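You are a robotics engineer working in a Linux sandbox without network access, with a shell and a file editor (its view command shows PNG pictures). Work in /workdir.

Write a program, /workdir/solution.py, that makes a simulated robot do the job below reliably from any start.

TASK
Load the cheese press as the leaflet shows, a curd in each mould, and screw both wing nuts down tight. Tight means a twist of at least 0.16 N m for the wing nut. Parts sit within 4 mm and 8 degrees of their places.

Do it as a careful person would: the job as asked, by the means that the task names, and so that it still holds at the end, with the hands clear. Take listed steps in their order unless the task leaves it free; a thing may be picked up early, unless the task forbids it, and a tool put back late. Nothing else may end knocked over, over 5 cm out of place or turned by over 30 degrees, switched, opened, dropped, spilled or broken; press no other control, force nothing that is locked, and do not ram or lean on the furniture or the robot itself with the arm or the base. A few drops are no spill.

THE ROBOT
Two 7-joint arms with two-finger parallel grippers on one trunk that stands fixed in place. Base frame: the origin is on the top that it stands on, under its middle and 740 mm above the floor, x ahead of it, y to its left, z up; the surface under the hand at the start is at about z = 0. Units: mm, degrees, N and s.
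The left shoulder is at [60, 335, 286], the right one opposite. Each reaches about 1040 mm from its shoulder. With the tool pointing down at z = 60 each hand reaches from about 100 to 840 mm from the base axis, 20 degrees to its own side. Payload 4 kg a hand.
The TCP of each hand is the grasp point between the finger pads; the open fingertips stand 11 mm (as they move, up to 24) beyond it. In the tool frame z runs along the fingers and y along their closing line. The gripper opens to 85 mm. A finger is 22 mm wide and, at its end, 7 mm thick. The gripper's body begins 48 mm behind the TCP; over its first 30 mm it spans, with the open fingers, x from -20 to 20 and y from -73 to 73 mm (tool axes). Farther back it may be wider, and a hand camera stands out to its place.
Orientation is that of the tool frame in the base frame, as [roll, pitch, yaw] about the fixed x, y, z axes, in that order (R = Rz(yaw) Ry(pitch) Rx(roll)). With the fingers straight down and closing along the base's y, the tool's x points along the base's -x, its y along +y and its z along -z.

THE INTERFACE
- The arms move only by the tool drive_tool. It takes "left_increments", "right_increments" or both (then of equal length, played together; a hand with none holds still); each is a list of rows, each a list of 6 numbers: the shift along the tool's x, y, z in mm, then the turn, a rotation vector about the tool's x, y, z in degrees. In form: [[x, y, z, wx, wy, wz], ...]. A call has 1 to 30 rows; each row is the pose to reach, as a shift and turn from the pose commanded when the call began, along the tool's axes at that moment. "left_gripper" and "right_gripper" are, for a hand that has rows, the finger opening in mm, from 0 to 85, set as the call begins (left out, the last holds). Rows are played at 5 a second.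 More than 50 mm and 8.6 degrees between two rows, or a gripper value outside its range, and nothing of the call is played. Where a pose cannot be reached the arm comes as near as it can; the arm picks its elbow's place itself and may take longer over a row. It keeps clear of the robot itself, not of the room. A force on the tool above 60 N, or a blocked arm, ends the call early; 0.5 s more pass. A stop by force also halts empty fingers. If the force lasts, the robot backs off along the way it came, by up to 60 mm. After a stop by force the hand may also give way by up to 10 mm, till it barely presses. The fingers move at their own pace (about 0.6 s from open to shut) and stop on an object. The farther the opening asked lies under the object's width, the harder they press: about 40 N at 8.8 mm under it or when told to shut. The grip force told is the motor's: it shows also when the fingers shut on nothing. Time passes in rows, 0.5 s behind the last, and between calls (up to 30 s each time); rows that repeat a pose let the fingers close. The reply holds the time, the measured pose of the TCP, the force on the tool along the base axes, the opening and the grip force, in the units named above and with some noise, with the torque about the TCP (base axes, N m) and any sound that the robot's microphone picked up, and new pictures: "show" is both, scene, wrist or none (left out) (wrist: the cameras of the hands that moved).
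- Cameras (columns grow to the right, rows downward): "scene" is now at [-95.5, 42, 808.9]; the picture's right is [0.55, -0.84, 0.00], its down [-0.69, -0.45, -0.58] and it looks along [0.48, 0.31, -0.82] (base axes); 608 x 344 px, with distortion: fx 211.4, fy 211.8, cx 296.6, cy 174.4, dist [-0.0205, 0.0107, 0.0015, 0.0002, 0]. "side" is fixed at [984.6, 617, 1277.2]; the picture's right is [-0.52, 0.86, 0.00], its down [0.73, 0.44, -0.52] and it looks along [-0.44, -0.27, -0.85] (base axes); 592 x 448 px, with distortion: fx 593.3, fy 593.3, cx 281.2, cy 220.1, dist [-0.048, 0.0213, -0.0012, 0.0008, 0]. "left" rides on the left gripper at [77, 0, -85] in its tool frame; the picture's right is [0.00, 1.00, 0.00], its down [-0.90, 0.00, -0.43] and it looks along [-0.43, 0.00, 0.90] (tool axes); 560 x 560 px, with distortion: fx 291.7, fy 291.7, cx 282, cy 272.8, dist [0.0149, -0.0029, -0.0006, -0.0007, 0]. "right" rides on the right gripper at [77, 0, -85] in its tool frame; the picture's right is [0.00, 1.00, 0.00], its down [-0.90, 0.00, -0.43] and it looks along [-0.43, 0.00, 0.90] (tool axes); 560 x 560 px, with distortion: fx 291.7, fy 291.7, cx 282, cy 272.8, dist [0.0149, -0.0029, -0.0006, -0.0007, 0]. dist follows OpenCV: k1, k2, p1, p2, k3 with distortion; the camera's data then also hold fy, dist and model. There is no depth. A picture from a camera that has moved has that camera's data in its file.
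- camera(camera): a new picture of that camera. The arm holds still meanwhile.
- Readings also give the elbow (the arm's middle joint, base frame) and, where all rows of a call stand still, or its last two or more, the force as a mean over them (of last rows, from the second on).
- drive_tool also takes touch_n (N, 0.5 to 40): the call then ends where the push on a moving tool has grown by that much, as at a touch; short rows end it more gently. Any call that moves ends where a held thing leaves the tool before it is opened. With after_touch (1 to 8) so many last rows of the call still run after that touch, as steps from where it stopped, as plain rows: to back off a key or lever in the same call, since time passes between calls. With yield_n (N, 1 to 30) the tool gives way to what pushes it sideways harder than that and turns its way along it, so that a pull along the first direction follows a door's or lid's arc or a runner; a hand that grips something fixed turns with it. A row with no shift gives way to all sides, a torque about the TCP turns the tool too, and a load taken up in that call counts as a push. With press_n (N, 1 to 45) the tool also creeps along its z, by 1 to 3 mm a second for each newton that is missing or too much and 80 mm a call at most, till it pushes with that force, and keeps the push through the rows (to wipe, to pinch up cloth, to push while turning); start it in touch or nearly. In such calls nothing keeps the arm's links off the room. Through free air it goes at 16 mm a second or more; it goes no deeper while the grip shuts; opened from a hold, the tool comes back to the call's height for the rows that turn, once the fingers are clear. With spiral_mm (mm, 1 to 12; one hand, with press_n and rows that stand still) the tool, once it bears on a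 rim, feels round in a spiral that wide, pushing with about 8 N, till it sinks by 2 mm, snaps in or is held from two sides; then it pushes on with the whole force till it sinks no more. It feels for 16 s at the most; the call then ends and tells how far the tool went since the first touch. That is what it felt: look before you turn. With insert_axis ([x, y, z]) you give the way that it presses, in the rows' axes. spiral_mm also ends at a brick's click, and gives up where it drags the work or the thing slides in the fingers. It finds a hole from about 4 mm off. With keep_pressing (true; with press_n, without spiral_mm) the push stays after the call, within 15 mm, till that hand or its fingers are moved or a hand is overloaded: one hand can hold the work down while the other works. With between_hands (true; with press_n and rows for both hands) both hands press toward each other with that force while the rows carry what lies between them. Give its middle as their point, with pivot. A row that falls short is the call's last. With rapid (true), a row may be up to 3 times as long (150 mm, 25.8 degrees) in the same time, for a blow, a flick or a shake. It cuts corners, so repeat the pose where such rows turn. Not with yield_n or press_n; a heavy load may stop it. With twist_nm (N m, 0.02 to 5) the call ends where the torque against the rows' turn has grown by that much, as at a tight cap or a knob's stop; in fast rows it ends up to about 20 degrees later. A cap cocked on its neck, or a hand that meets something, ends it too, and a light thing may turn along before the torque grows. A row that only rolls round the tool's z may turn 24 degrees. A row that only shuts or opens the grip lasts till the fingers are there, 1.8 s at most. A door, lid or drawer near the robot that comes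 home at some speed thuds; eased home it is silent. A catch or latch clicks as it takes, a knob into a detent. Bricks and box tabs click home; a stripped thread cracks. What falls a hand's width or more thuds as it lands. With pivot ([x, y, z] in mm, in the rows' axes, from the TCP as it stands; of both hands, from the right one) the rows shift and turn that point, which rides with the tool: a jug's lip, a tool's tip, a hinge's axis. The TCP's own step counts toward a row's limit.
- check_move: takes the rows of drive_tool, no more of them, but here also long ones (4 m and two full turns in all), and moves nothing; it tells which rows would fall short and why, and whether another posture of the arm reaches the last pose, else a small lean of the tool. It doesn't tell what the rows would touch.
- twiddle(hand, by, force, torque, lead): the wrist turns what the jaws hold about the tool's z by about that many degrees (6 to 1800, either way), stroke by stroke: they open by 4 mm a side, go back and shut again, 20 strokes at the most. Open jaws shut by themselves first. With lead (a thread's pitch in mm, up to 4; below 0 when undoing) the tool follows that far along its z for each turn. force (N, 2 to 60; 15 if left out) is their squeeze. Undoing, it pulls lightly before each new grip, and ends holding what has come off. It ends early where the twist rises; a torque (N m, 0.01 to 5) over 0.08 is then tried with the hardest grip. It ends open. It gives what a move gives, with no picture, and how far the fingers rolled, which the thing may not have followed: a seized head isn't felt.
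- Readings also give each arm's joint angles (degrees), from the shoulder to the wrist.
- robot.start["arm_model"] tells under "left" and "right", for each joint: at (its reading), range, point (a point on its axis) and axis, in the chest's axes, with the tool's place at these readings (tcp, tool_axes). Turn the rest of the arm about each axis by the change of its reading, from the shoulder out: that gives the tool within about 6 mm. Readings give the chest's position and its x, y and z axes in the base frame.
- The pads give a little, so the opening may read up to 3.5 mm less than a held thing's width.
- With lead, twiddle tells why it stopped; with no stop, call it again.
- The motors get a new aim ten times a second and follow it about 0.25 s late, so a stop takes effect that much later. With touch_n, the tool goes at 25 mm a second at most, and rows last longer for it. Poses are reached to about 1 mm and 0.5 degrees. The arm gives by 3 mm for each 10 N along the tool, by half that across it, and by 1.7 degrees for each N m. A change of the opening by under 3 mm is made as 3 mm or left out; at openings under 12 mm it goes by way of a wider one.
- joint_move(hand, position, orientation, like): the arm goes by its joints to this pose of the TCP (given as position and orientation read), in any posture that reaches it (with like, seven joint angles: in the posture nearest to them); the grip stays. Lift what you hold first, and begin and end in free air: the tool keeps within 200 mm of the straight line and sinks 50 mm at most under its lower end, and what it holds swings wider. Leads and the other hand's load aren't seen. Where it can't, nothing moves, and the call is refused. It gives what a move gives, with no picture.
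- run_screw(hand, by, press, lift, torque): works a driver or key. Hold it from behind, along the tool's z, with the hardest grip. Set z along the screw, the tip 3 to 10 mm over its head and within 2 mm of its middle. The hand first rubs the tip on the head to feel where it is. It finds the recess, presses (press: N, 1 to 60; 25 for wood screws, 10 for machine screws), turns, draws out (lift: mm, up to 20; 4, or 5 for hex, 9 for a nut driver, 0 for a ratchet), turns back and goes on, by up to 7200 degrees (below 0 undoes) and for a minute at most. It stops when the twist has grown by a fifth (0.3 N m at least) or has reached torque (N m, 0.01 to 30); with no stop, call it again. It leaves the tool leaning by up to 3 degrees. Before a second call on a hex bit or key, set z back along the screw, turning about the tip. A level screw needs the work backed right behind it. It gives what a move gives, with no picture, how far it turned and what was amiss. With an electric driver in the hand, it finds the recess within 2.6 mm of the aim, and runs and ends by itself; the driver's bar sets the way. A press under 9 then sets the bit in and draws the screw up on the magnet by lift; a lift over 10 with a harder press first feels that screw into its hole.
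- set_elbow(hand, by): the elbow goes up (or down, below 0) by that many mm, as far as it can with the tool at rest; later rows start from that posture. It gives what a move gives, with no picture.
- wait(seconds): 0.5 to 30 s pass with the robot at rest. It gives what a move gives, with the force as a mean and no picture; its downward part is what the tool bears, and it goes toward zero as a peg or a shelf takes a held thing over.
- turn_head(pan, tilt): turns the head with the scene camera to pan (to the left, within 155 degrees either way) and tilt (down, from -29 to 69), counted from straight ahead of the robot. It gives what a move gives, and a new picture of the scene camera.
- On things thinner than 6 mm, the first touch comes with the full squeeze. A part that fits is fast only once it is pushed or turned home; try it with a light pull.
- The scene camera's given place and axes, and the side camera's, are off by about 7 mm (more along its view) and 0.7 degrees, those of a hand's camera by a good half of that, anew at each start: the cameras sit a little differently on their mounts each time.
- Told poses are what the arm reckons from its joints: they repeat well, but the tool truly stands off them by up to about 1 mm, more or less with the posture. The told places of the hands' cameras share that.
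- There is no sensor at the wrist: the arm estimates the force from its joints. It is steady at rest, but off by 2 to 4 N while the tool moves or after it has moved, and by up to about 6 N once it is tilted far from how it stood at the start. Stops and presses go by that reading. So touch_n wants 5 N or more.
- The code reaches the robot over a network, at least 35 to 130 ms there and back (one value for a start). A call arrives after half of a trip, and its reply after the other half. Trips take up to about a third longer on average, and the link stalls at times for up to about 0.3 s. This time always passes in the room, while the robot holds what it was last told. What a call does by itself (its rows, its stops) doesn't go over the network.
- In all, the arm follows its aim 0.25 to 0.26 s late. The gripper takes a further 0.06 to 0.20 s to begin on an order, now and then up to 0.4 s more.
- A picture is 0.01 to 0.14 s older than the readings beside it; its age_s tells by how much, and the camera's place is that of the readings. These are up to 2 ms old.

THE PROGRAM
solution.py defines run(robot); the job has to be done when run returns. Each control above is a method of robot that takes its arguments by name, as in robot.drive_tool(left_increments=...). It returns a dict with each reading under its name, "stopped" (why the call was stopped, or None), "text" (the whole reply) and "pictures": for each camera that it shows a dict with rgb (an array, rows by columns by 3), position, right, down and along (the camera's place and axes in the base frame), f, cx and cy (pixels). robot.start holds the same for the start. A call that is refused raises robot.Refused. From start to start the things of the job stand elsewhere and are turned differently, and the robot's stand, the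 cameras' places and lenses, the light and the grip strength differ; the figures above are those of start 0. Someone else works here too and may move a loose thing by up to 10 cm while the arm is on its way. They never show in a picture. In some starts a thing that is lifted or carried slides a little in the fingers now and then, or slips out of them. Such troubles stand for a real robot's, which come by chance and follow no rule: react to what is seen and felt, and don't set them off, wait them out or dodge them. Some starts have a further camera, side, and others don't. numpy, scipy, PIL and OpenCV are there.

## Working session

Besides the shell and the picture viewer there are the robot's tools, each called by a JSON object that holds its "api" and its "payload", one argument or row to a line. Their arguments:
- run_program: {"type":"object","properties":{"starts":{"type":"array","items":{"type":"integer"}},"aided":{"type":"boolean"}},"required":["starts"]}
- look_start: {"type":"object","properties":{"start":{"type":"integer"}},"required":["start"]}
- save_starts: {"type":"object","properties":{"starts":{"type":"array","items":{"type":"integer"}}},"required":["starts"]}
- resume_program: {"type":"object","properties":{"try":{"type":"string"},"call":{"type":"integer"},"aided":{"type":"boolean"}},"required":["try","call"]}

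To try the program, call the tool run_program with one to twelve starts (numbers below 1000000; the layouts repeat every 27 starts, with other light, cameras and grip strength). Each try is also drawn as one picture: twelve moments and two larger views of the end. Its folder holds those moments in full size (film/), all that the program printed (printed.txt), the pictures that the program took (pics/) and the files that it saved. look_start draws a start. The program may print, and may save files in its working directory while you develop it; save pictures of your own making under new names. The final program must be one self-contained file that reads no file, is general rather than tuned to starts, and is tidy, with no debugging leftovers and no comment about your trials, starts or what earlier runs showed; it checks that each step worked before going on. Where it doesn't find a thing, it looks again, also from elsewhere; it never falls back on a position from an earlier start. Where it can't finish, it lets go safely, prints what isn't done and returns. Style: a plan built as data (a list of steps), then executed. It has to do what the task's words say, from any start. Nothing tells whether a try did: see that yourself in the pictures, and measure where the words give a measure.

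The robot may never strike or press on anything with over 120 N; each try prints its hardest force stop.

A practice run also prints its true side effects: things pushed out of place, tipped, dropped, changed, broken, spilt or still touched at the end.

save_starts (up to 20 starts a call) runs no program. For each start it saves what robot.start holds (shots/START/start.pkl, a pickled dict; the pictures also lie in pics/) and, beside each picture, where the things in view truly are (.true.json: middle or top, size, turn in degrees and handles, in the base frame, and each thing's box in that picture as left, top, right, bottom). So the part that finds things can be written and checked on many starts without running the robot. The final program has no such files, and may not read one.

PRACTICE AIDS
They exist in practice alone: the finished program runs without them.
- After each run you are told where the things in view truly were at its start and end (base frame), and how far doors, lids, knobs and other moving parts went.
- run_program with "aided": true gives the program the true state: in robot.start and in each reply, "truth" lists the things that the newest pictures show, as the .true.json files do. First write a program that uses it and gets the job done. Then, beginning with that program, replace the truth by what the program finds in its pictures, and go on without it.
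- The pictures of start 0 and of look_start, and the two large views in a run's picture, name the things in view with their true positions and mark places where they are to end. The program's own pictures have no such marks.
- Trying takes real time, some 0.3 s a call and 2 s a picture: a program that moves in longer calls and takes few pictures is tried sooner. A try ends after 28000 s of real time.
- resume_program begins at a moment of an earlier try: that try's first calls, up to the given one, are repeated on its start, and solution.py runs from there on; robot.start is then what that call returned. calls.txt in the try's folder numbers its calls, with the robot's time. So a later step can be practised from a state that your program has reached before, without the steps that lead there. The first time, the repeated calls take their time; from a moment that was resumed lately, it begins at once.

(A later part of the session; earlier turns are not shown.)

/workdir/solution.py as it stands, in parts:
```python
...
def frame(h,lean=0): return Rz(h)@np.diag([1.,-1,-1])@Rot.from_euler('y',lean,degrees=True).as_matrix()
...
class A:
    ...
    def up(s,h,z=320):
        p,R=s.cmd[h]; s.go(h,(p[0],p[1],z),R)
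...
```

View /workdir/v/a.png

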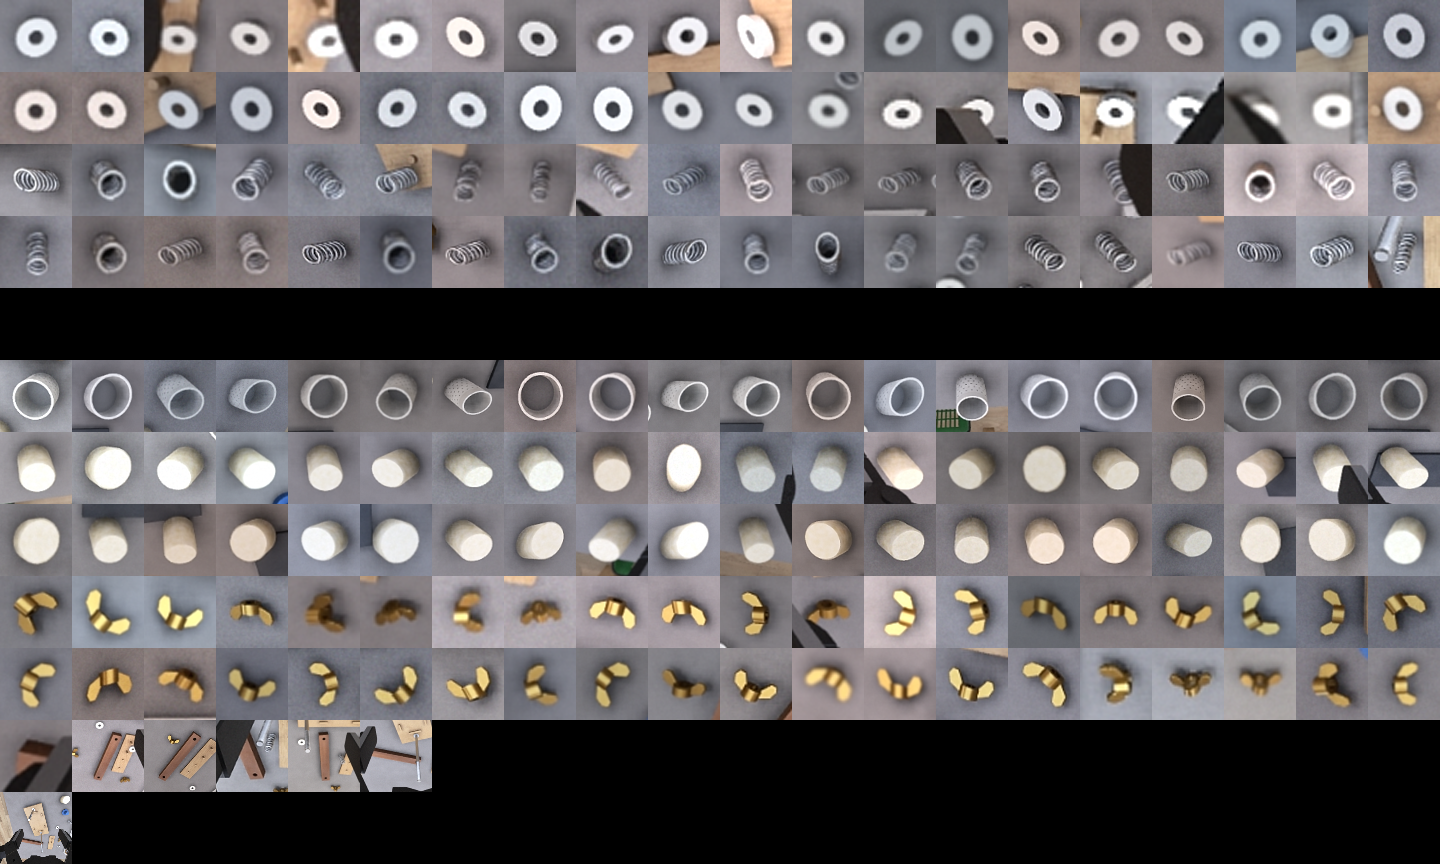

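```bash
cd /workdir; mkdir -p src
cat > src/a_head.py <<'E'
"""Load the cheese press and screw both wing nuts down.

The job is a list of steps (PLAN). For each step a part is found with the hand cameras, picked,
stood up or passed on by way of the table where that is needed, fitted, and then checked.
Units are mm, degrees, N and s; places are in the robot's base frame.
"""
from dataclasses import dataclass, field
from functools import cached_property

import cv2
import numpy as np
from scipy.optimize import least_squares
from scipy.spatial.transform import Rotation

UP = np.array([0.0, 0.0, 1.0])


class Trouble(Exception):
    """A move or a step did not go as planned."""


class Dropped(Trouble):
    """The part is no longer between the fingers."""


# ---------------------------------------------------------------- geometry

def wrap(angle):
    return (angle + 180.0) % 360.0 - 180.0


def unit(v):
    return v / np.maximum(np.linalg.norm(v, axis=-1, keepdims=True), 1e-9)


def level(angle):
    """The horizontal unit vector with this bearing."""
    a = np.radians(angle)
    return np.stack([np.cos(a), np.sin(a), np.zeros_like(a)], -1)


def bearing(v):
    return np.degrees(np.arctan2(v[..., 1], v[..., 0]))


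def turn(vector):
    """The rotation matrix of a rotation vector in degrees."""
    return Rotation.from_rotvec(np.array(vector, float), degrees=True).as_matrix()


def angle_between(a, b):
    return float(np.degrees(Rotation.from_matrix(a.T @ b).magnitude()))


def pose_of(position=(0, 0, 0), rotation=np.eye(3)):
    pose = np.eye(4)
    pose[:3, :3], pose[:3, 3] = rotation, position
    return pose


def inverse(pose):
    return pose_of(-pose[:3, :3].T @ pose[:3, 3], pose[:3, :3].T)


def carry(pose, points):
    return np.asarray(points, float) @ pose[:3, :3].T + pose[:3, 3]


def shifted(pose, by):
    return pose_of(pose[:3, 3] + by, pose[:3, :3])


def tool_axes(heading, lean):
    """Tool axes with a level closing line. The camera stands out toward the heading, and the
    fingers point that way by the lean."""
    heading, lean = np.broadcast_arrays(np.asarray(heading, float), np.radians(lean))
    ahead, c, s = level(heading), np.cos(lean)[..., None], np.sin(lean)[..., None]
    return np.stack([ahead * c + UP * s, level(heading - 90), ahead * s - UP * c], -1)


def tool_pose(position, heading, lean=0.0):
    return pose_of(position, tool_axes(heading, lean))


def heading_and_lean(pose):
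    return float(wrap(bearing(pose[:3, 1]) + 90)), float(np.degrees(np.arctan2(pose[2, 0], -pose[2, 2])))


def fingertip(opening):
    """How far the fingertips stand beyond the TCP at this opening."""
    return 11 + 0.93 * (np.sqrt(57.15 ** 2 - (opening / 2 - 4.9) ** 2) - 43)


def straight(start, end, step=45.0, turn_step=8.0):
    """Poses on the straight way from start (left out) to end."""
    shift = end[:3, 3] - start[:3, 3]
    spin = Rotation.from_matrix(end[:3, :3] @ start[:3, :3].T).as_rotvec(degrees=True)
    count = int(max(1, np.ceil(np.linalg.norm(shift) / step), np.ceil(np.linalg.norm(spin) / turn_step)))
    return [pose_of(start[:3, 3] + shift * t, turn(spin * t) @ start[:3, :3]) for t in np.arange(1, count + 1) / count]

E
cat > src/b_arm.py <<'E'

# ---------------------------------------------------------------- the arms

class Link:
    """The robot, with its latest readings."""

    def __init__(self, robot):
        self.robot, self.reply = robot, robot.start

    def call(self, name, **arguments):
        try:
            reply = getattr(self.robot, name)(**arguments)
        except self.robot.Refused as refusal:
            raise Trouble(f"{name} was refused: {refusal}") from None
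        if "left_position" in reply:
            self.reply = reply
        return reply


class Arm:
    """One arm: what it can reach with its elbow up, and checked moves."""

    def __init__(self, link, side):
        self.link, self.side, self.mirror = link, side, 1 if side == "left" else -1
        start = link.robot.start
        model = start["arm_model"][side]
        points = np.array(model["point"]) + start["chest position"]
        self.shoulder = np.array([points[0, 0], points[0, 1], points[1, 2]])
        self.upper = np.linalg.norm(points[3] - points[1])
        self.fore = np.linalg.norm(points[5] - points[3])
        self.hand = np.linalg.norm(np.array(model["tcp"]) + start["chest position"] - points[5])
        self.aim = self.pose
        self.opening = 85.0

    def reading(self, name):
        return self.link.reply[f"{self.side}_{name}"]

    @property
    def pose(self):
        rotation = Rotation.from_euler("xyz", self.reading("orientation"), degrees=True).as_matrix()
        return pose_of(self.reading("position"), rotation)

    @property
    def width(self):
        return self.reading("gripper_width")

    def wrist(self, poses):
        return poses[..., :3, 3] - self.hand * poses[..., :3, 2]

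    def posture(self, poses):
        """Joint angles and elbow places with the elbow up, and the distance from shoulder to wrist."""
        out = self.wrist(poses) - self.shoulder
        span, azimuth = np.linalg.norm(out, axis=-1), bearing(out)
        a, b = self.upper, self.fore
        lift = np.arccos(np.clip((a * a + span ** 2 - b * b) / (2 * a * span), -1, 1))
        pitch = np.arccos(out[..., 2] / span) - lift
        bend = np.arccos(np.clip((span ** 2 - a * a - b * b) / (2 * a * b), -1, 1))
        ahead, slope = level(azimuth), (pitch + bend)[..., None]
        elbow = self.shoulder + a * (ahead * np.sin(pitch)[..., None] + UP * np.cos(pitch)[..., None])
        forearm = np.stack([ahead * np.cos(slope) - UP * np.sin(slope), level(azimuth + 90),
                            ahead * np.sin(slope) + UP * np.cos(slope)], -2)
        m = forearm @ poses[..., :3, :3]
        joints = [-self.mirror * np.radians(azimuth), pitch, np.zeros_like(pitch), bend,
                  self.mirror * np.arctan2(m[..., 1, 2], m[..., 0, 2]), np.arccos(np.clip(m[..., 2, 2], -1, 1)),
                  self.mirror * np.arctan2(-m[..., 2, 1], m[..., 2, 0])]
        return np.degrees(np.stack(joints, -1)), elbow, span

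    def ease(self, poses):
        """How far the poses lie inside the arm's limits, in degrees or the like; below 0 is out of reach."""
        joints, _, span = self.posture(poses)
        joints = np.abs(joints)
        radius = np.linalg.norm((self.wrist(poses) - self.shoulder)[..., :2], axis=-1)
        return np.min([(span - 250) / 2, (self.upper + self.fore - 6 - span) / 2, (radius - 130) / 2,
                       135 - joints[..., 0], 140 - joints[..., 4], 113 - joints[..., 5], joints[..., 5] - 8,
                       160 - joints[..., 6]], axis=0)

    def rows(self, poses):
        steps = inverse(self.aim) @ np.array(poses)
        return np.hstack([steps[:, :3, 3], Rotation.from_matrix(steps[:, :3, :3]).as_rotvec(degrees=True)])

    def play(self, poses, opening=None, rest=1, **options):
        """Drives through the poses. Returns why the move was stopped, or None."""
        poses = list(poses) + [poses[-1]] * rest
        if opening is not None:
            self.opening = options[f"{self.side}_gripper"] = float(opening)
        while poses:
            rows = self.rows(poses[:30])
            wide = np.flatnonzero(np.linalg.norm(rows[:, 3:], axis=1) > 170)
            count = wide[0] if len(wide) else len(rows)
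            reply = self.link.call("drive_tool", **{f"{self.side}_increments": rows[:count].tolist()}, **options)
            options.pop(f"{self.side}_gripper", None)
            self.aim, poses = poses[count - 1], poses[count:]
            if reply["stopped"]:
                self.aim = self.pose
                return reply["stopped"]
            missed = np.linalg.norm(self.pose[:3, 3] - self.aim[:3, 3])
            if "press_n" in options:
                self.aim = shifted(self.aim, self.aim[:3, 2] * (inverse(self.aim) @ self.pose)[2, 3])
            elif missed > 6 or angle_between(self.pose[:3, :3], self.aim[:3, :3]) > 4:
                self.aim = self.pose
                return f"the {self.side} arm fell short by {missed:.0f} mm"
        return None

    def follow(self, poses, opening=None, **options):
        """Drives through the poses, which is expected to go without a stop."""
        stopped = self.play(poses, opening, **options)
        if stopped:
            raise (Dropped if "left the tool" in stopped else Trouble)(stopped)

    def move(self, pose, step=45.0, opening=None):
        self.follow(straight(self.aim, pose, step), opening)

    def grip(self, opening):
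        self.play([self.aim], opening)

    def settle(self, within=0.4):
        """Takes up what friction leaves between the aim and the hand."""
        goal = self.aim
        for _ in range(3):
            miss = goal[:3, 3] - self.pose[:3, 3]
            twist = Rotation.from_matrix(goal[:3, :3] @ self.pose[:3, :3].T).as_rotvec(degrees=True)
            if np.linalg.norm(miss) < within and np.linalg.norm(twist) < within:
                break
            self.follow([pose_of(goal[:3, 3] + 0.7 * miss, turn(0.7 * twist) @ goal[:3, :3])], rest=0)
            self.aim = goal

    def would_reach(self, poses):
        """Asks the robot whether it can follow these poses from where it stands."""
        keep = np.unique(np.linspace(0, len(poses) - 1, min(len(poses), 30)).round().astype(int))
        try:
            reply = self.link.call("check_move", **{f"{self.side}_increments": self.rows([poses[i] for i in keep]).tolist()})
        except Trouble:
            return True
        return "fall short" not in reply["text"]

    def strain(self):
        """How far the arm's posture has strayed from the one with the elbow up, in degrees."""
        return np.abs(np.array(self.reading("joint angles")) - self.posture(self.aim)[0]).max()

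    def swing_to(self, pose):
        """Goes by the joints to a pose high in free air and ends with the elbow up."""
        orientation = Rotation.from_matrix(pose[:3, :3]).as_euler("xyz", degrees=True)
        self.link.call("joint_move", hand=self.side, position=pose[:3, 3].tolist(),
                       orientation=orientation.tolist(), like=self.posture(pose)[0].tolist())
        self.aim = self.pose

    def polar(self, pose):
        """A pose as wrist radius, wrist azimuth, TCP height, heading from the azimuth, and lean."""
        out = self.wrist(pose) - self.shoulder
        heading, lean = heading_and_lean(pose)
        return np.array([np.hypot(*out[:2]), bearing(out), pose[2, 3], wrap(heading - bearing(out)), lean])

    def from_polar(self, values):
        radius, azimuth, height, twist, lean = np.moveaxis(np.asarray(values, float), -1, 0)
        poses = np.zeros(radius.shape + (4, 4))
        poses[..., :3, :3], poses[..., 3, 3] = tool_axes(azimuth + twist, lean), 1
        poses[..., :3, 3] = self.shoulder + radius[..., None] * level(azimuth) + self.hand * poses[..., :3, 2]
        poses[..., 2, 3] = height
        return poses

    def arc(self, start, end, step=45.0):
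        """Poses from start to end that swing round the shoulder, so that the wrist doesn't wind up."""
        a, b = self.polar(start), self.polar(end)
        fine = self.from_polar(a + np.linspace(0, 1, 61)[:, None] * (b - a))
        turned = Rotation.from_matrix(fine[1:, :3, :3] @ fine[:-1, :3, :3].transpose(0, 2, 1)).magnitude()
        effort = np.maximum(np.linalg.norm(np.diff(fine[:, :3, 3], axis=0), axis=1) / step, np.degrees(turned) / 7.8)
        done = np.r_[0, np.cumsum(effort + 1e-6)]
        count = int(np.ceil(done[-1]))
        shares = np.interp(np.arange(1, count + 1) / count * done[-1], done, np.linspace(0, 1, 61))
        return list(self.from_polar(a + shares[:, None] * (b - a)))

    def parking(self):
        return self.from_polar([330, self.mirror * 25, 340, 0, 0])

E
cat > t_survey.py <<'E'
import json
def run(robot):
    link=Link(robot); arms=[Arm(link,s) for s in('left','right')]
    T={}; meta=[]
    for a in arms:
        a.move(shifted(a.aim,[0,0,max(0,370-a.aim[2,3])]))
        t=link.reply['time']; a.swing_to(a.parking()); print(a.side,link.reply['time']-t,a.strain())
    for a in arms:
        V=[(380,0,0,0),(380,-35,0,0),(470,-30,0,25),(470,-4,0,25),(470,22,0,25),(450,48,0,25),(380,72,0,0),(380,38,0,0),(400,35,110,0),(400,30,-110,0),(330,10,-60,30)]
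        for r,b,ph,l in V:
            p=a.from_polar([r,-a.mirror*b,315,-a.mirror*ph,l]); path=a.arc(a.aim,p)
            ok=a.would_reach(path); s=a.play(path)
            rep=link.call('camera',camera=a.side)
            for t in rep.get('truth',[]): T[t['name'],tuple(t['centre'])]=t
            meta.append({k:v for k,v in link.reply.items() if k not in('pictures','truth','text')})
            if s or not ok or a.strain()>30: print(a.side,(r,b,ph,l),ok,s,round(a.strain()),round(float(a.ease(p))))
        a.play(a.arc(a.aim,a.parking()))
    json.dump({'truth':list(T.values()),'meta':meta,'arm_model':robot.start['arm_model'],'start':{k:v for k,v in robot.start.items() if k not in('pictures','truth','text','arm_model')}},open('survey.json','w'))
E
cat src/a_head.py src/b_arm.py t_survey.py > solution.py; python3 - <<'E'
exec(open('solution.py').read())
import pickle,glob
class R: pass
r=R(); r.start=pickle.load(open('shots/0/start.pkl','rb')); l=Link(r)
for s in('left','right'):
    a=Arm(l,s); print(a.shoulder,a.upper,a.fore,a.hand,a.posture(a.aim)[0].round(),a.reading('joint angles'))
print(a.posture(tool_pose((430,-180,400),90,90))[0].round(), a.posture(tool_pose((700,-330,330),0,0))[0].round())
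for f in sorted(glob.glob('shots/*/start.pkl'))[:8]:
    s=pickle.load(open(f,'rb')); r.start=s; l=Link(r); a=Arm(l,'left'); p=s['pictures']['left']
    print(p['rgb'].shape,p['f'],p['cx'],p['cy'],p['dist'][:2],carry(inverse(a.pose),p['position']).round(1),(a.pose[:3,:3].T@p['along']).round(3))
E
```

```text
[ 60.1 330.  285.8] 420.85818276469337 314.40551839940736 309.5000646203486 [ -28.   22.    0.   86.   -0.   72. -152.] [-4.5, 24.0, 35.1, 86.7, -14.1, 73.8, -138.7]
[  60.1 -330.   285.8] 420.7598008365343 314.4822570511729 309.5000807754337 [ 47.  22.   0.  80.  -0.  78. 133.] [47.0, 22.0, 0.0, 80.2, 0.0, 77.8, 133.0]
[-23.  30.   0. 112. -71. 104. 145.] [  0.  56.   0.  12.  -0. 112.   0.]
(560, 560, 3) 291.7 282.0 272.8 [ 0.0149 -0.0029] [ 78.1   0.6 -84.5] [-0.43  -0.001  0.903]
(560, 560, 3) 291.7 282.0 272.8 [ 0.0149 -0.0029] [ 78.3   0.8 -84.5] [-0.431 -0.001  0.902]
(560, 560, 3) 291.7 282.0 272.8 [ 0.0149 -0.0029] [ 77.9   1.  -84.5] [-0.431 -0.001  0.903]
(560, 560, 3) 291.7 282.0 272.8 [ 0.0149 -0.0029] [ 78.3   1.  -84.5] [-0.429  0.     0.903]
(560, 560, 3) 291.7 282.0 272.8 [ 0.0149 -0.0029] [ 78.1   0.8 -84.6] [-0.431 -0.001  0.902]
(560, 560, 3) 291.7 282.0 272.8 [ 0.0149 -0.0029] [ 77.9   0.9 -84.2] [-0.432  0.001  0.902]
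(560, 560, 3) 291.7 282.0 272.8 [ 0.0149 -0.0029] [ 78.2   1.3 -84.6] [-0.431 -0.001  0.902]
(560, 560, 3) 291.7 282.0 272.8 [ 0.0149 -0.0029] [ 78.1   1.2 -84.1] [-0.431 -0.     0.902]
```

{"api": "run_program", "payload": {
  "starts": [0,5,18],
  "aided": true
}}

```text
start 0: the program ran to its end; ended at 83 s after 74 calls; force stops 0; side effects: none; picture: runs/018_start0/film.png
truly, at the start (base frame, mm): cheese press base middle [289.0, 248.0, 109.0], turned -82.0 degrees; whey tray middle [184.0, 608.0, 10.0], turned 105.0 degrees; pressing bar middle [280.0, -46.0, 10.0], turned -79.0 degrees; cheese mould middle [161.0, 226.0, 35.0], turned -164.0 degrees; fresh curd middle [296.0, 631.0, 27.0], turned -3.0 degrees; cheese follower middle [558.0, 432.0, 22.0], turned -135.0 degrees; coil spring middle [374.0, 78.0, 20.0], turned 10.0 degrees; thick washer middle [429.0, 92.0, 4.0], turned 111.0 degrees; cheese mould middle [371.0, 733.0, 35.0], turned 138.0 degrees; fresh curd middle [581.0, 591.0, 27.0], turned -85.0 degrees; cheese follower middle [447.0, 259.0, 22.0], turned 43.0 degrees; coil spring middle [381.0, 343.0, 20.0], turned -25.0 degrees; thick washer middle [120.0, 140.0, 4.0], turned 52.0 degrees; wing nut middle [108.0, 36.0, 10.0], turned -127.0 degrees; wing nut middle [374.0, -210.0, 10.0], turned 133.0 degrees; slate board middle [408.0, 560.0, 4.0], turned -81.0 degrees
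truly, at the end (base frame, mm): cheese press base middle [289.0, 248.0, 109.0], turned -82.0 degrees; whey tray middle [184.0, 608.0, 10.0], turned 105.0 degrees; pressing bar middle [280.0, -46.0, 10.0], turned -79.0 degrees; cheese mould middle [161.0, 226.0, 35.0], turned -164.0 degrees; fresh curd middle [296.0, 631.0, 27.0], turned -3.0 degrees; cheese follower middle [558.0, 432.0, 22.0], turned -135.0 degrees; coil spring middle [374.0, 78.0, 20.0], turned 10.0 degrees; thick washer middle [429.0, 92.0, 4.0], turned 111.0 degrees; cheese mould middle [371.0, 733.0, 35.0], turned 138.0 degrees; fresh curd middle [581.0, 591.0, 27.0], turned -85.0 degrees; cheese follower middle [447.0, 259.0, 22.0], turned 43.0 degrees; coil spring middle [381.0, 343.0, 20.0], turned -25.0 degrees; thick washer middle [120.0, 140.0, 4.0], turned 52.0 degrees; wing nut middle [108.0, 36.0, 10.0], turned -127.0 degrees; wing nut middle [374.0, -210.0, 10.0], turned 133.0 degrees; slate board middle [408.0, 560.0, 4.0], turned -81.0 degrees
left 7.799999999999999 5.6
right 7.4 6.0
left (380, 72, 0, 0) True None 33 37
left (400, 35, 110, 0) True None 34 36
left (400, 30, -110, 0) False None 3 36
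right (380, 72, 0, 0) True None 33 37
right (400, 35, 110, 0) True None 34 36
right (400, 30, -110, 0) False None 3 36

start 5: the program ran to its end; ended at 83 s after 74 calls; force stops 0; side effects: none; picture: runs/018_start5/film.png
truly, at the start (base frame, mm): cheese press base middle [550.0, -134.0, 109.0], turned 91.0 degrees; whey tray middle [202.0, -196.0, 10.0], turned 145.0 degrees; pressing bar middle [793.0, -164.0, 10.0], turned 7.0 degrees; cheese mould middle [17.0, 112.0, 35.0], turned -110.0 degrees; fresh curd middle [253.0, 108.0, 35.0], turned 131.0 degrees; cheese follower middle [422.0, 0.0, 22.0], turned -22.0 degrees; coil spring middle [396.0, -168.0, 20.0], turned 105.0 degrees; thick washer middle [698.0, -26.0, 12.0], turned -54.0 degrees; cheese mould middle [128.0, 19.0, 35.0], turned 28.0 degrees; fresh curd middle [438.0, 257.0, 27.0], turned -38.0 degrees; cheese follower middle [492.0, 150.0, 22.0], turned 129.0 degrees; coil spring middle [784.0, -95.0, 20.0], turned 9.0 degrees; thick washer middle [708.0, -261.0, 4.0], turned -103.0 degrees; wing nut middle [796.0, 20.0, 10.0], turned 8.0 degrees; wing nut middle [994.0, -93.0, 10.0], turned -88.0 degrees; slate board middle [201.0, 123.0, 4.0], turned -4.0 degrees
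truly, at the end (base frame, mm): cheese press base middle [550.0, -134.0, 109.0], turned 91.0 degrees; whey tray middle [202.0, -196.0, 10.0], turned 145.0 degrees; pressing bar middle [793.0, -164.0, 10.0], turned 7.0 degrees; cheese mould middle [17.0, 112.0, 35.0], turned -110.0 degrees; fresh curd middle [253.0, 108.0, 35.0], turned 131.0 degrees; cheese follower middle [422.0, 0.0, 22.0], turned -22.0 degrees; coil spring middle [396.0, -168.0, 20.0], turned 105.0 degrees; thick washer middle [698.0, -26.0, 12.0], turned -54.0 degrees; cheese mould middle [128.0, 19.0, 35.0], turned 28.0 degrees; fresh curd middle [438.0, 257.0, 27.0], turned -38.0 degrees; cheese follower middle [492.0, 150.0, 22.0], turned 129.0 degrees; coil spring middle [784.0, -95.0, 20.0], turned 9.0 degrees; thick washer middle [708.0, -261.0, 4.0], turned -103.0 degrees; wing nut middle [796.0, 20.0, 10.0], turned 8.0 degrees; wing nut middle [994.0, -93.0, 10.0], turned -88.0 degrees
left 7.6 9.5
right 8.399999999999999 6.8
left (400, 30, -110, 0) False None 8 36
right (380, 72, 0, 0) True None 39 37
right (400, 35, 110, 0) True None 44 36
right (400, 30, -110, 0) False None 4 36

start 18: the program ran to its end; ended at 84 s after 74 calls; force stops 0; side effects: none; picture: runs/018_start18/film.png
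truly, at the start (base frame, mm): cheese press base middle [267.0, 216.0, 109.0], turned 104.0 degrees; whey tray middle [203.0, 460.0, 10.0], turned 179.0 degrees; pressing bar middle [240.0, -152.0, 10.0], turned -93.0 degrees; cheese mould middle [404.0, 523.0, 35.0], turned 169.0 degrees; fresh curd middle [644.0, 504.0, 31.0], turned -170.0 degrees; cheese follower middle [451.0, 277.0, 22.0], turned -97.0 degrees; coil spring middle [363.0, 23.0, 20.0], turned -11.0 degrees; thick washer middle [433.0, 156.0, 4.0], turned 171.0 degrees; cheese mould middle [275.0, 619.0, 35.0], turned -154.0 degrees; fresh curd middle [552.0, 385.0, 33.0], turned 135.0 degrees; cheese follower middle [528.0, 129.0, 22.0], turned 57.0 degrees; coil spring middle [171.0, 7.0, 20.0], turned -149.0 degrees; thick washer middle [396.0, -294.0, 4.0], turned 172.0 degrees; wing nut middle [406.0, -38.0, 10.0], turned 87.0 degrees; wing nut middle [422.0, 100.0, 10.0], turned -104.0 degrees; peg board middle [327.0, -119.0, 12.0], turned -93.0 degrees
truly, at the end (base frame, mm): cheese press base middle [267.0, 216.0, 109.0], turned 104.0 degrees; whey tray middle [203.0, 460.0, 10.0], turned 179.0 degrees; pressing bar middle [240.0, -152.0, 10.0], turned -93.0 degrees; cheese mould middle [404.0, 523.0, 35.0], turned 169.0 degrees; fresh curd middle [644.0, 504.0, 31.0], turned -170.0 degrees; cheese follower middle [451.0, 277.0, 22.0], turned -97.0 degrees; coil spring middle [363.0, 23.0, 20.0], turned -11.0 degrees; thick washer middle [433.0, 156.0, 4.0], turned 171.0 degrees; cheese mould middle [275.0, 619.0, 35.0], turned -154.0 degrees; fresh curd middle [552.0, 385.0, 33.0], turned 135.0 degrees; cheese follower middle [528.0, 129.0, 22.0], turned 57.0 degrees; coil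 spring middle [171.0, 7.0, 20.0], turned -149.0 degrees; thick washer middle [396.0, -294.0, 4.0], turned 172.0 degrees; wing nut middle [406.0, -38.0, 10.0], turned 87.0 degrees; wing nut middle [422.0, 100.0, 10.0], turned -104.0 degrees; slate board middle [591.0, 455.0, 4.0], turned -81.0 degrees
left 8.1 8.9
right 7.5 11.0
left (400, 30, -110, 0) False None 7 36
right (400, 30, -110, 0) False None 12 36
```

```bash
ls /workdir/runs | tail -3
```

```text
018_start0
018_start18
018_start5
```

```bash
cd /workdir && ls && wc -l src/* t_survey.py
```

```text
cam.py
crops.py
e1.py
exlib.py
lay.py
lay2.py
mont.py
pics
runs
shots
solution.py
src
start0
t_survey.py
v
  100 src/a_head.py
  174 src/b_arm.py
   18 t_survey.py
  292 total
```

```bash
cd /workdir && cat src/a_head.py src/b_arm.py t_survey.py
```

```text
"""Load the cheese press and screw both wing nuts down.

The job is a list of steps (PLAN). For each step a part is found with the hand cameras, picked,
stood up or passed on by way of the table where that is needed, fitted, and then checked.
Units are mm, degrees, N and s; places are in the robot's base frame.
"""
from dataclasses import dataclass, field
from functools import cached_property

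import cv2
import numpy as np
from scipy.optimize import least_squares
from scipy.spatial.transform import Rotation

UP = np.array([0.0, 0.0, 1.0])


class Trouble(Exception):
    """A move or a step did not go as planned."""


class Dropped(Trouble):
    """The part is no longer between the fingers."""


# ---------------------------------------------------------------- geometry

def wrap(angle):
    return (angle + 180.0) % 360.0 - 180.0


def unit(v):
    return v / np.maximum(np.linalg.norm(v, axis=-1, keepdims=True), 1e-9)


def level(angle):
    """The horizontal unit vector with this bearing."""
    a = np.radians(angle)
    return np.stack([np.cos(a), np.sin(a), np.zeros_like(a)], -1)


def bearing(v):
    return np.degrees(np.arctan2(v[..., 1], v[..., 0]))


def turn(vector):
    """The rotation matrix of a rotation vector in degrees."""
    return Rotation.from_rotvec(np.array(vector, float), degrees=True).as_matrix()


def angle_between(a, b):
    return float(np.degrees(Rotation.from_matrix(a.T @ b).magnitude()))


def pose_of(position=(0, 0, 0), rotation=np.eye(3)):
    pose = np.eye(4)
    pose[:3, :3], pose[:3, 3] = rotation, position
    return pose


def inverse(pose):
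    return pose_of(-pose[:3, :3].T @ pose[:3, 3], pose[:3, :3].T)


def carry(pose, points):
    return np.asarray(points, float) @ pose[:3, :3].T + pose[:3, 3]


def shifted(pose, by):
    return pose_of(pose[:3, 3] + by, pose[:3, :3])


def tool_axes(heading, lean):
    """Tool axes with a level closing line. The camera stands out toward the heading, and the
    fingers point that way by the lean."""
    heading, lean = np.broadcast_arrays(np.asarray(heading, float), np.radians(lean))
    ahead, c, s = level(heading), np.cos(lean)[..., None], np.sin(lean)[..., None]
    return np.stack([ahead * c + UP * s, level(heading - 90), ahead * s - UP * c], -1)


def tool_pose(position, heading, lean=0.0):
    return pose_of(position, tool_axes(heading, lean))


def heading_and_lean(pose):
    return float(wrap(bearing(pose[:3, 1]) + 90)), float(np.degrees(np.arctan2(pose[2, 0], -pose[2, 2])))


def fingertip(opening):
    """How far the fingertips stand beyond the TCP at this opening."""
    return 11 + 0.93 * (np.sqrt(57.15 ** 2 - (opening / 2 - 4.9) ** 2) - 43)


def straight(start, end, step=45.0, turn_step=8.0):
    """Poses on the straight way from start (left out) to end."""
    shift = end[:3, 3] - start[:3, 3]
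    spin = Rotation.from_matrix(end[:3, :3] @ start[:3, :3].T).as_rotvec(degrees=True)
    count = int(max(1, np.ceil(np.linalg.norm(shift) / step), np.ceil(np.linalg.norm(spin) / turn_step)))
    return [pose_of(start[:3, 3] + shift * t, turn(spin * t) @ start[:3, :3]) for t in np.arange(1, count + 1) / count]


# ---------------------------------------------------------------- the arms

class Link:
    """The robot, with its latest readings."""

    def __init__(self, robot):
        self.robot, self.reply = robot, robot.start

    def call(self, name, **arguments):
        try:
            reply = getattr(self.robot, name)(**arguments)
        except self.robot.Refused as refusal:
            raise Trouble(f"{name} was refused: {refusal}") from None
        if "left_position" in reply:
            self.reply = reply
        return reply


class Arm:
    """One arm: what it can reach with its elbow up, and checked moves."""

    def __init__(self, link, side):
        self.link, self.side, self.mirror = link, side, 1 if side == "left" else -1
        start = link.robot.start
        model = start["arm_model"][side]
        points = np.array(model["point"]) + start["chest position"]
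        self.shoulder = np.array([points[0, 0], points[0, 1], points[1, 2]])
        self.upper = np.linalg.norm(points[3] - points[1])
        self.fore = np.linalg.norm(points[5] - points[3])
        self.hand = np.linalg.norm(np.array(model["tcp"]) + start["chest position"] - points[5])
        self.aim = self.pose
        self.opening = 85.0

    def reading(self, name):
        return self.link.reply[f"{self.side}_{name}"]

    @property
    def pose(self):
        rotation = Rotation.from_euler("xyz", self.reading("orientation"), degrees=True).as_matrix()
        return pose_of(self.reading("position"), rotation)

    @property
    def width(self):
        return self.reading("gripper_width")

    def wrist(self, poses):
        return poses[..., :3, 3] - self.hand * poses[..., :3, 2]

    def posture(self, poses):
        """Joint angles and elbow places with the elbow up, and the distance from shoulder to wrist."""
        out = self.wrist(poses) - self.shoulder
        span, azimuth = np.linalg.norm(out, axis=-1), bearing(out)
        a, b = self.upper, self.fore
        lift = np.arccos(np.clip((a * a + span ** 2 - b * b) / (2 * a * span), -1, 1))
        pitch = np.arccos(out[..., 2] / span) - lift
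        bend = np.arccos(np.clip((span ** 2 - a * a - b * b) / (2 * a * b), -1, 1))
        ahead, slope = level(azimuth), (pitch + bend)[..., None]
        elbow = self.shoulder + a * (ahead * np.sin(pitch)[..., None] + UP * np.cos(pitch)[..., None])
        forearm = np.stack([ahead * np.cos(slope) - UP * np.sin(slope), level(azimuth + 90),
                            ahead * np.sin(slope) + UP * np.cos(slope)], -2)
        m = forearm @ poses[..., :3, :3]
        joints = [-self.mirror * np.radians(azimuth), pitch, np.zeros_like(pitch), bend,
                  self.mirror * np.arctan2(m[..., 1, 2], m[..., 0, 2]), np.arccos(np.clip(m[..., 2, 2], -1, 1)),
                  self.mirror * np.arctan2(-m[..., 2, 1], m[..., 2, 0])]
        return np.degrees(np.stack(joints, -1)), elbow, span

    def ease(self, poses):
        """How far the poses lie inside the arm's limits, in degrees or the like; below 0 is out of reach."""
        joints, _, span = self.posture(poses)
        joints = np.abs(joints)
        radius = np.linalg.norm((self.wrist(poses) - self.shoulder)[..., :2], axis=-1)
        return np.min([(span - 250) / 2, (self.upper + self.fore - 6 - span) / 2, (radius - 130) / 2,
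                       135 - joints[..., 0], 140 - joints[..., 4], 113 - joints[..., 5], joints[..., 5] - 8,
                       160 - joints[..., 6]], axis=0)

    def rows(self, poses):
        steps = inverse(self.aim) @ np.array(poses)
        return np.hstack([steps[:, :3, 3], Rotation.from_matrix(steps[:, :3, :3]).as_rotvec(degrees=True)])

    def play(self, poses, opening=None, rest=1, **options):
        """Drives through the poses. Returns why the move was stopped, or None."""
        poses = list(poses) + [poses[-1]] * rest
        if opening is not None:
            self.opening = options[f"{self.side}_gripper"] = float(opening)
        while poses:
            rows = self.rows(poses[:30])
            wide = np.flatnonzero(np.linalg.norm(rows[:, 3:], axis=1) > 170)
            count = wide[0] if len(wide) else len(rows)
            reply = self.link.call("drive_tool", **{f"{self.side}_increments": rows[:count].tolist()}, **options)
            options.pop(f"{self.side}_gripper", None)
            self.aim, poses = poses[count - 1], poses[count:]
            if reply["stopped"]:
                self.aim = self.pose
                return reply["stopped"]
            missed = np.linalg.norm(self.pose[:3, 3] - self.aim[:3, 3])
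            if "press_n" in options:
                self.aim = shifted(self.aim, self.aim[:3, 2] * (inverse(self.aim) @ self.pose)[2, 3])
            elif missed > 6 or angle_between(self.pose[:3, :3], self.aim[:3, :3]) > 4:
                self.aim = self.pose
                return f"the {self.side} arm fell short by {missed:.0f} mm"
        return None

    def follow(self, poses, opening=None, **options):
        """Drives through the poses, which is expected to go without a stop."""
        stopped = self.play(poses, opening, **options)
        if stopped:
            raise (Dropped if "left the tool" in stopped else Trouble)(stopped)

    def move(self, pose, step=45.0, opening=None):
        self.follow(straight(self.aim, pose, step), opening)

    def grip(self, opening):
        self.play([self.aim], opening)

    def settle(self, within=0.4):
        """Takes up what friction leaves between the aim and the hand."""
        goal = self.aim
        for _ in range(3):
            miss = goal[:3, 3] - self.pose[:3, 3]
            twist = Rotation.from_matrix(goal[:3, :3] @ self.pose[:3, :3].T).as_rotvec(degrees=True)
            if np.linalg.norm(miss) < within and np.linalg.norm(twist) < within:
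                break
            self.follow([pose_of(goal[:3, 3] + 0.7 * miss, turn(0.7 * twist) @ goal[:3, :3])], rest=0)
            self.aim = goal

    def would_reach(self, poses):
        """Asks the robot whether it can follow these poses from where it stands."""
        keep = np.unique(np.linspace(0, len(poses) - 1, min(len(poses), 30)).round().astype(int))
        try:
            reply = self.link.call("check_move", **{f"{self.side}_increments": self.rows([poses[i] for i in keep]).tolist()})
        except Trouble:
            return True
        return "fall short" not in reply["text"]

    def strain(self):
        """How far the arm's posture has strayed from the one with the elbow up, in degrees."""
        return np.abs(np.array(self.reading("joint angles")) - self.posture(self.aim)[0]).max()

    def swing_to(self, pose):
        """Goes by the joints to a pose high in free air and ends with the elbow up."""
        orientation = Rotation.from_matrix(pose[:3, :3]).as_euler("xyz", degrees=True)
        self.link.call("joint_move", hand=self.side, position=pose[:3, 3].tolist(),
                       orientation=orientation.tolist(), like=self.posture(pose)[0].tolist())
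        self.aim = self.pose

    def polar(self, pose):
        """A pose as wrist radius, wrist azimuth, TCP height, heading from the azimuth, and lean."""
        out = self.wrist(pose) - self.shoulder
        heading, lean = heading_and_lean(pose)
        return np.array([np.hypot(*out[:2]), bearing(out), pose[2, 3], wrap(heading - bearing(out)), lean])

    def from_polar(self, values):
        radius, azimuth, height, twist, lean = np.moveaxis(np.asarray(values, float), -1, 0)
        poses = np.zeros(radius.shape + (4, 4))
        poses[..., :3, :3], poses[..., 3, 3] = tool_axes(azimuth + twist, lean), 1
        poses[..., :3, 3] = self.shoulder + radius[..., None] * level(azimuth) + self.hand * poses[..., :3, 2]
        poses[..., 2, 3] = height
        return poses

    def arc(self, start, end, step=45.0):
        """Poses from start to end that swing round the shoulder, so that the wrist doesn't wind up."""
        a, b = self.polar(start), self.polar(end)
        fine = self.from_polar(a + np.linspace(0, 1, 61)[:, None] * (b - a))
        turned = Rotation.from_matrix(fine[1:, :3, :3] @ fine[:-1, :3, :3].transpose(0, 2, 1)).magnitude()
        effort = np.maximum(np.linalg.norm(np.diff(fine[:, :3, 3], axis=0), axis=1) / step, np.degrees(turned) / 7.8)
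        done = np.r_[0, np.cumsum(effort + 1e-6)]
        count = int(np.ceil(done[-1]))
        shares = np.interp(np.arange(1, count + 1) / count * done[-1], done, np.linspace(0, 1, 61))
        return list(self.from_polar(a + shares[:, None] * (b - a)))

    def parking(self):
        return self.from_polar([330, self.mirror * 25, 340, 0, 0])

import json
def run(robot):
    link=Link(robot); arms=[Arm(link,s) for s in('left','right')]
    T={}; meta=[]
    for a in arms:
        a.move(shifted(a.aim,[0,0,max(0,370-a.aim[2,3])]))
        t=link.reply['time']; a.swing_to(a.parking()); print(a.side,link.reply['time']-t,a.strain())
    for a in arms:
        V=[(380,0,0,0),(380,-35,0,0),(470,-30,0,25),(470,-4,0,25),(470,22,0,25),(450,48,0,25),(380,72,0,0),(380,38,0,0),(400,35,110,0),(400,30,-110,0),(330,10,-60,30)]
        for r,b,ph,l in V:
            p=a.from_polar([r,-a.mirror*b,315,-a.mirror*ph,l]); path=a.arc(a.aim,p)
            ok=a.would_reach(path); s=a.play(path)
            rep=link.call('camera',camera=a.side)
            for t in rep.get('truth',[]): T[t['name'],tuple(t['centre'])]=t
            meta.append({k:v for k,v in link.reply.items() if k not in('pictures','truth','text')})
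            if s or not ok or a.strain()>30: print(a.side,(r,b,ph,l),ok,s,round(a.strain()),round(float(a.ease(p))))
        a.play(a.arc(a.aim,a.parking()))
    json.dump({'truth':list(T.values()),'meta':meta,'arm_model':robot.start['arm_model'],'start':{k:v for k,v in robot.start.items() if k not in('pictures','truth','text','arm_model')}},open('survey.json','w'))
```

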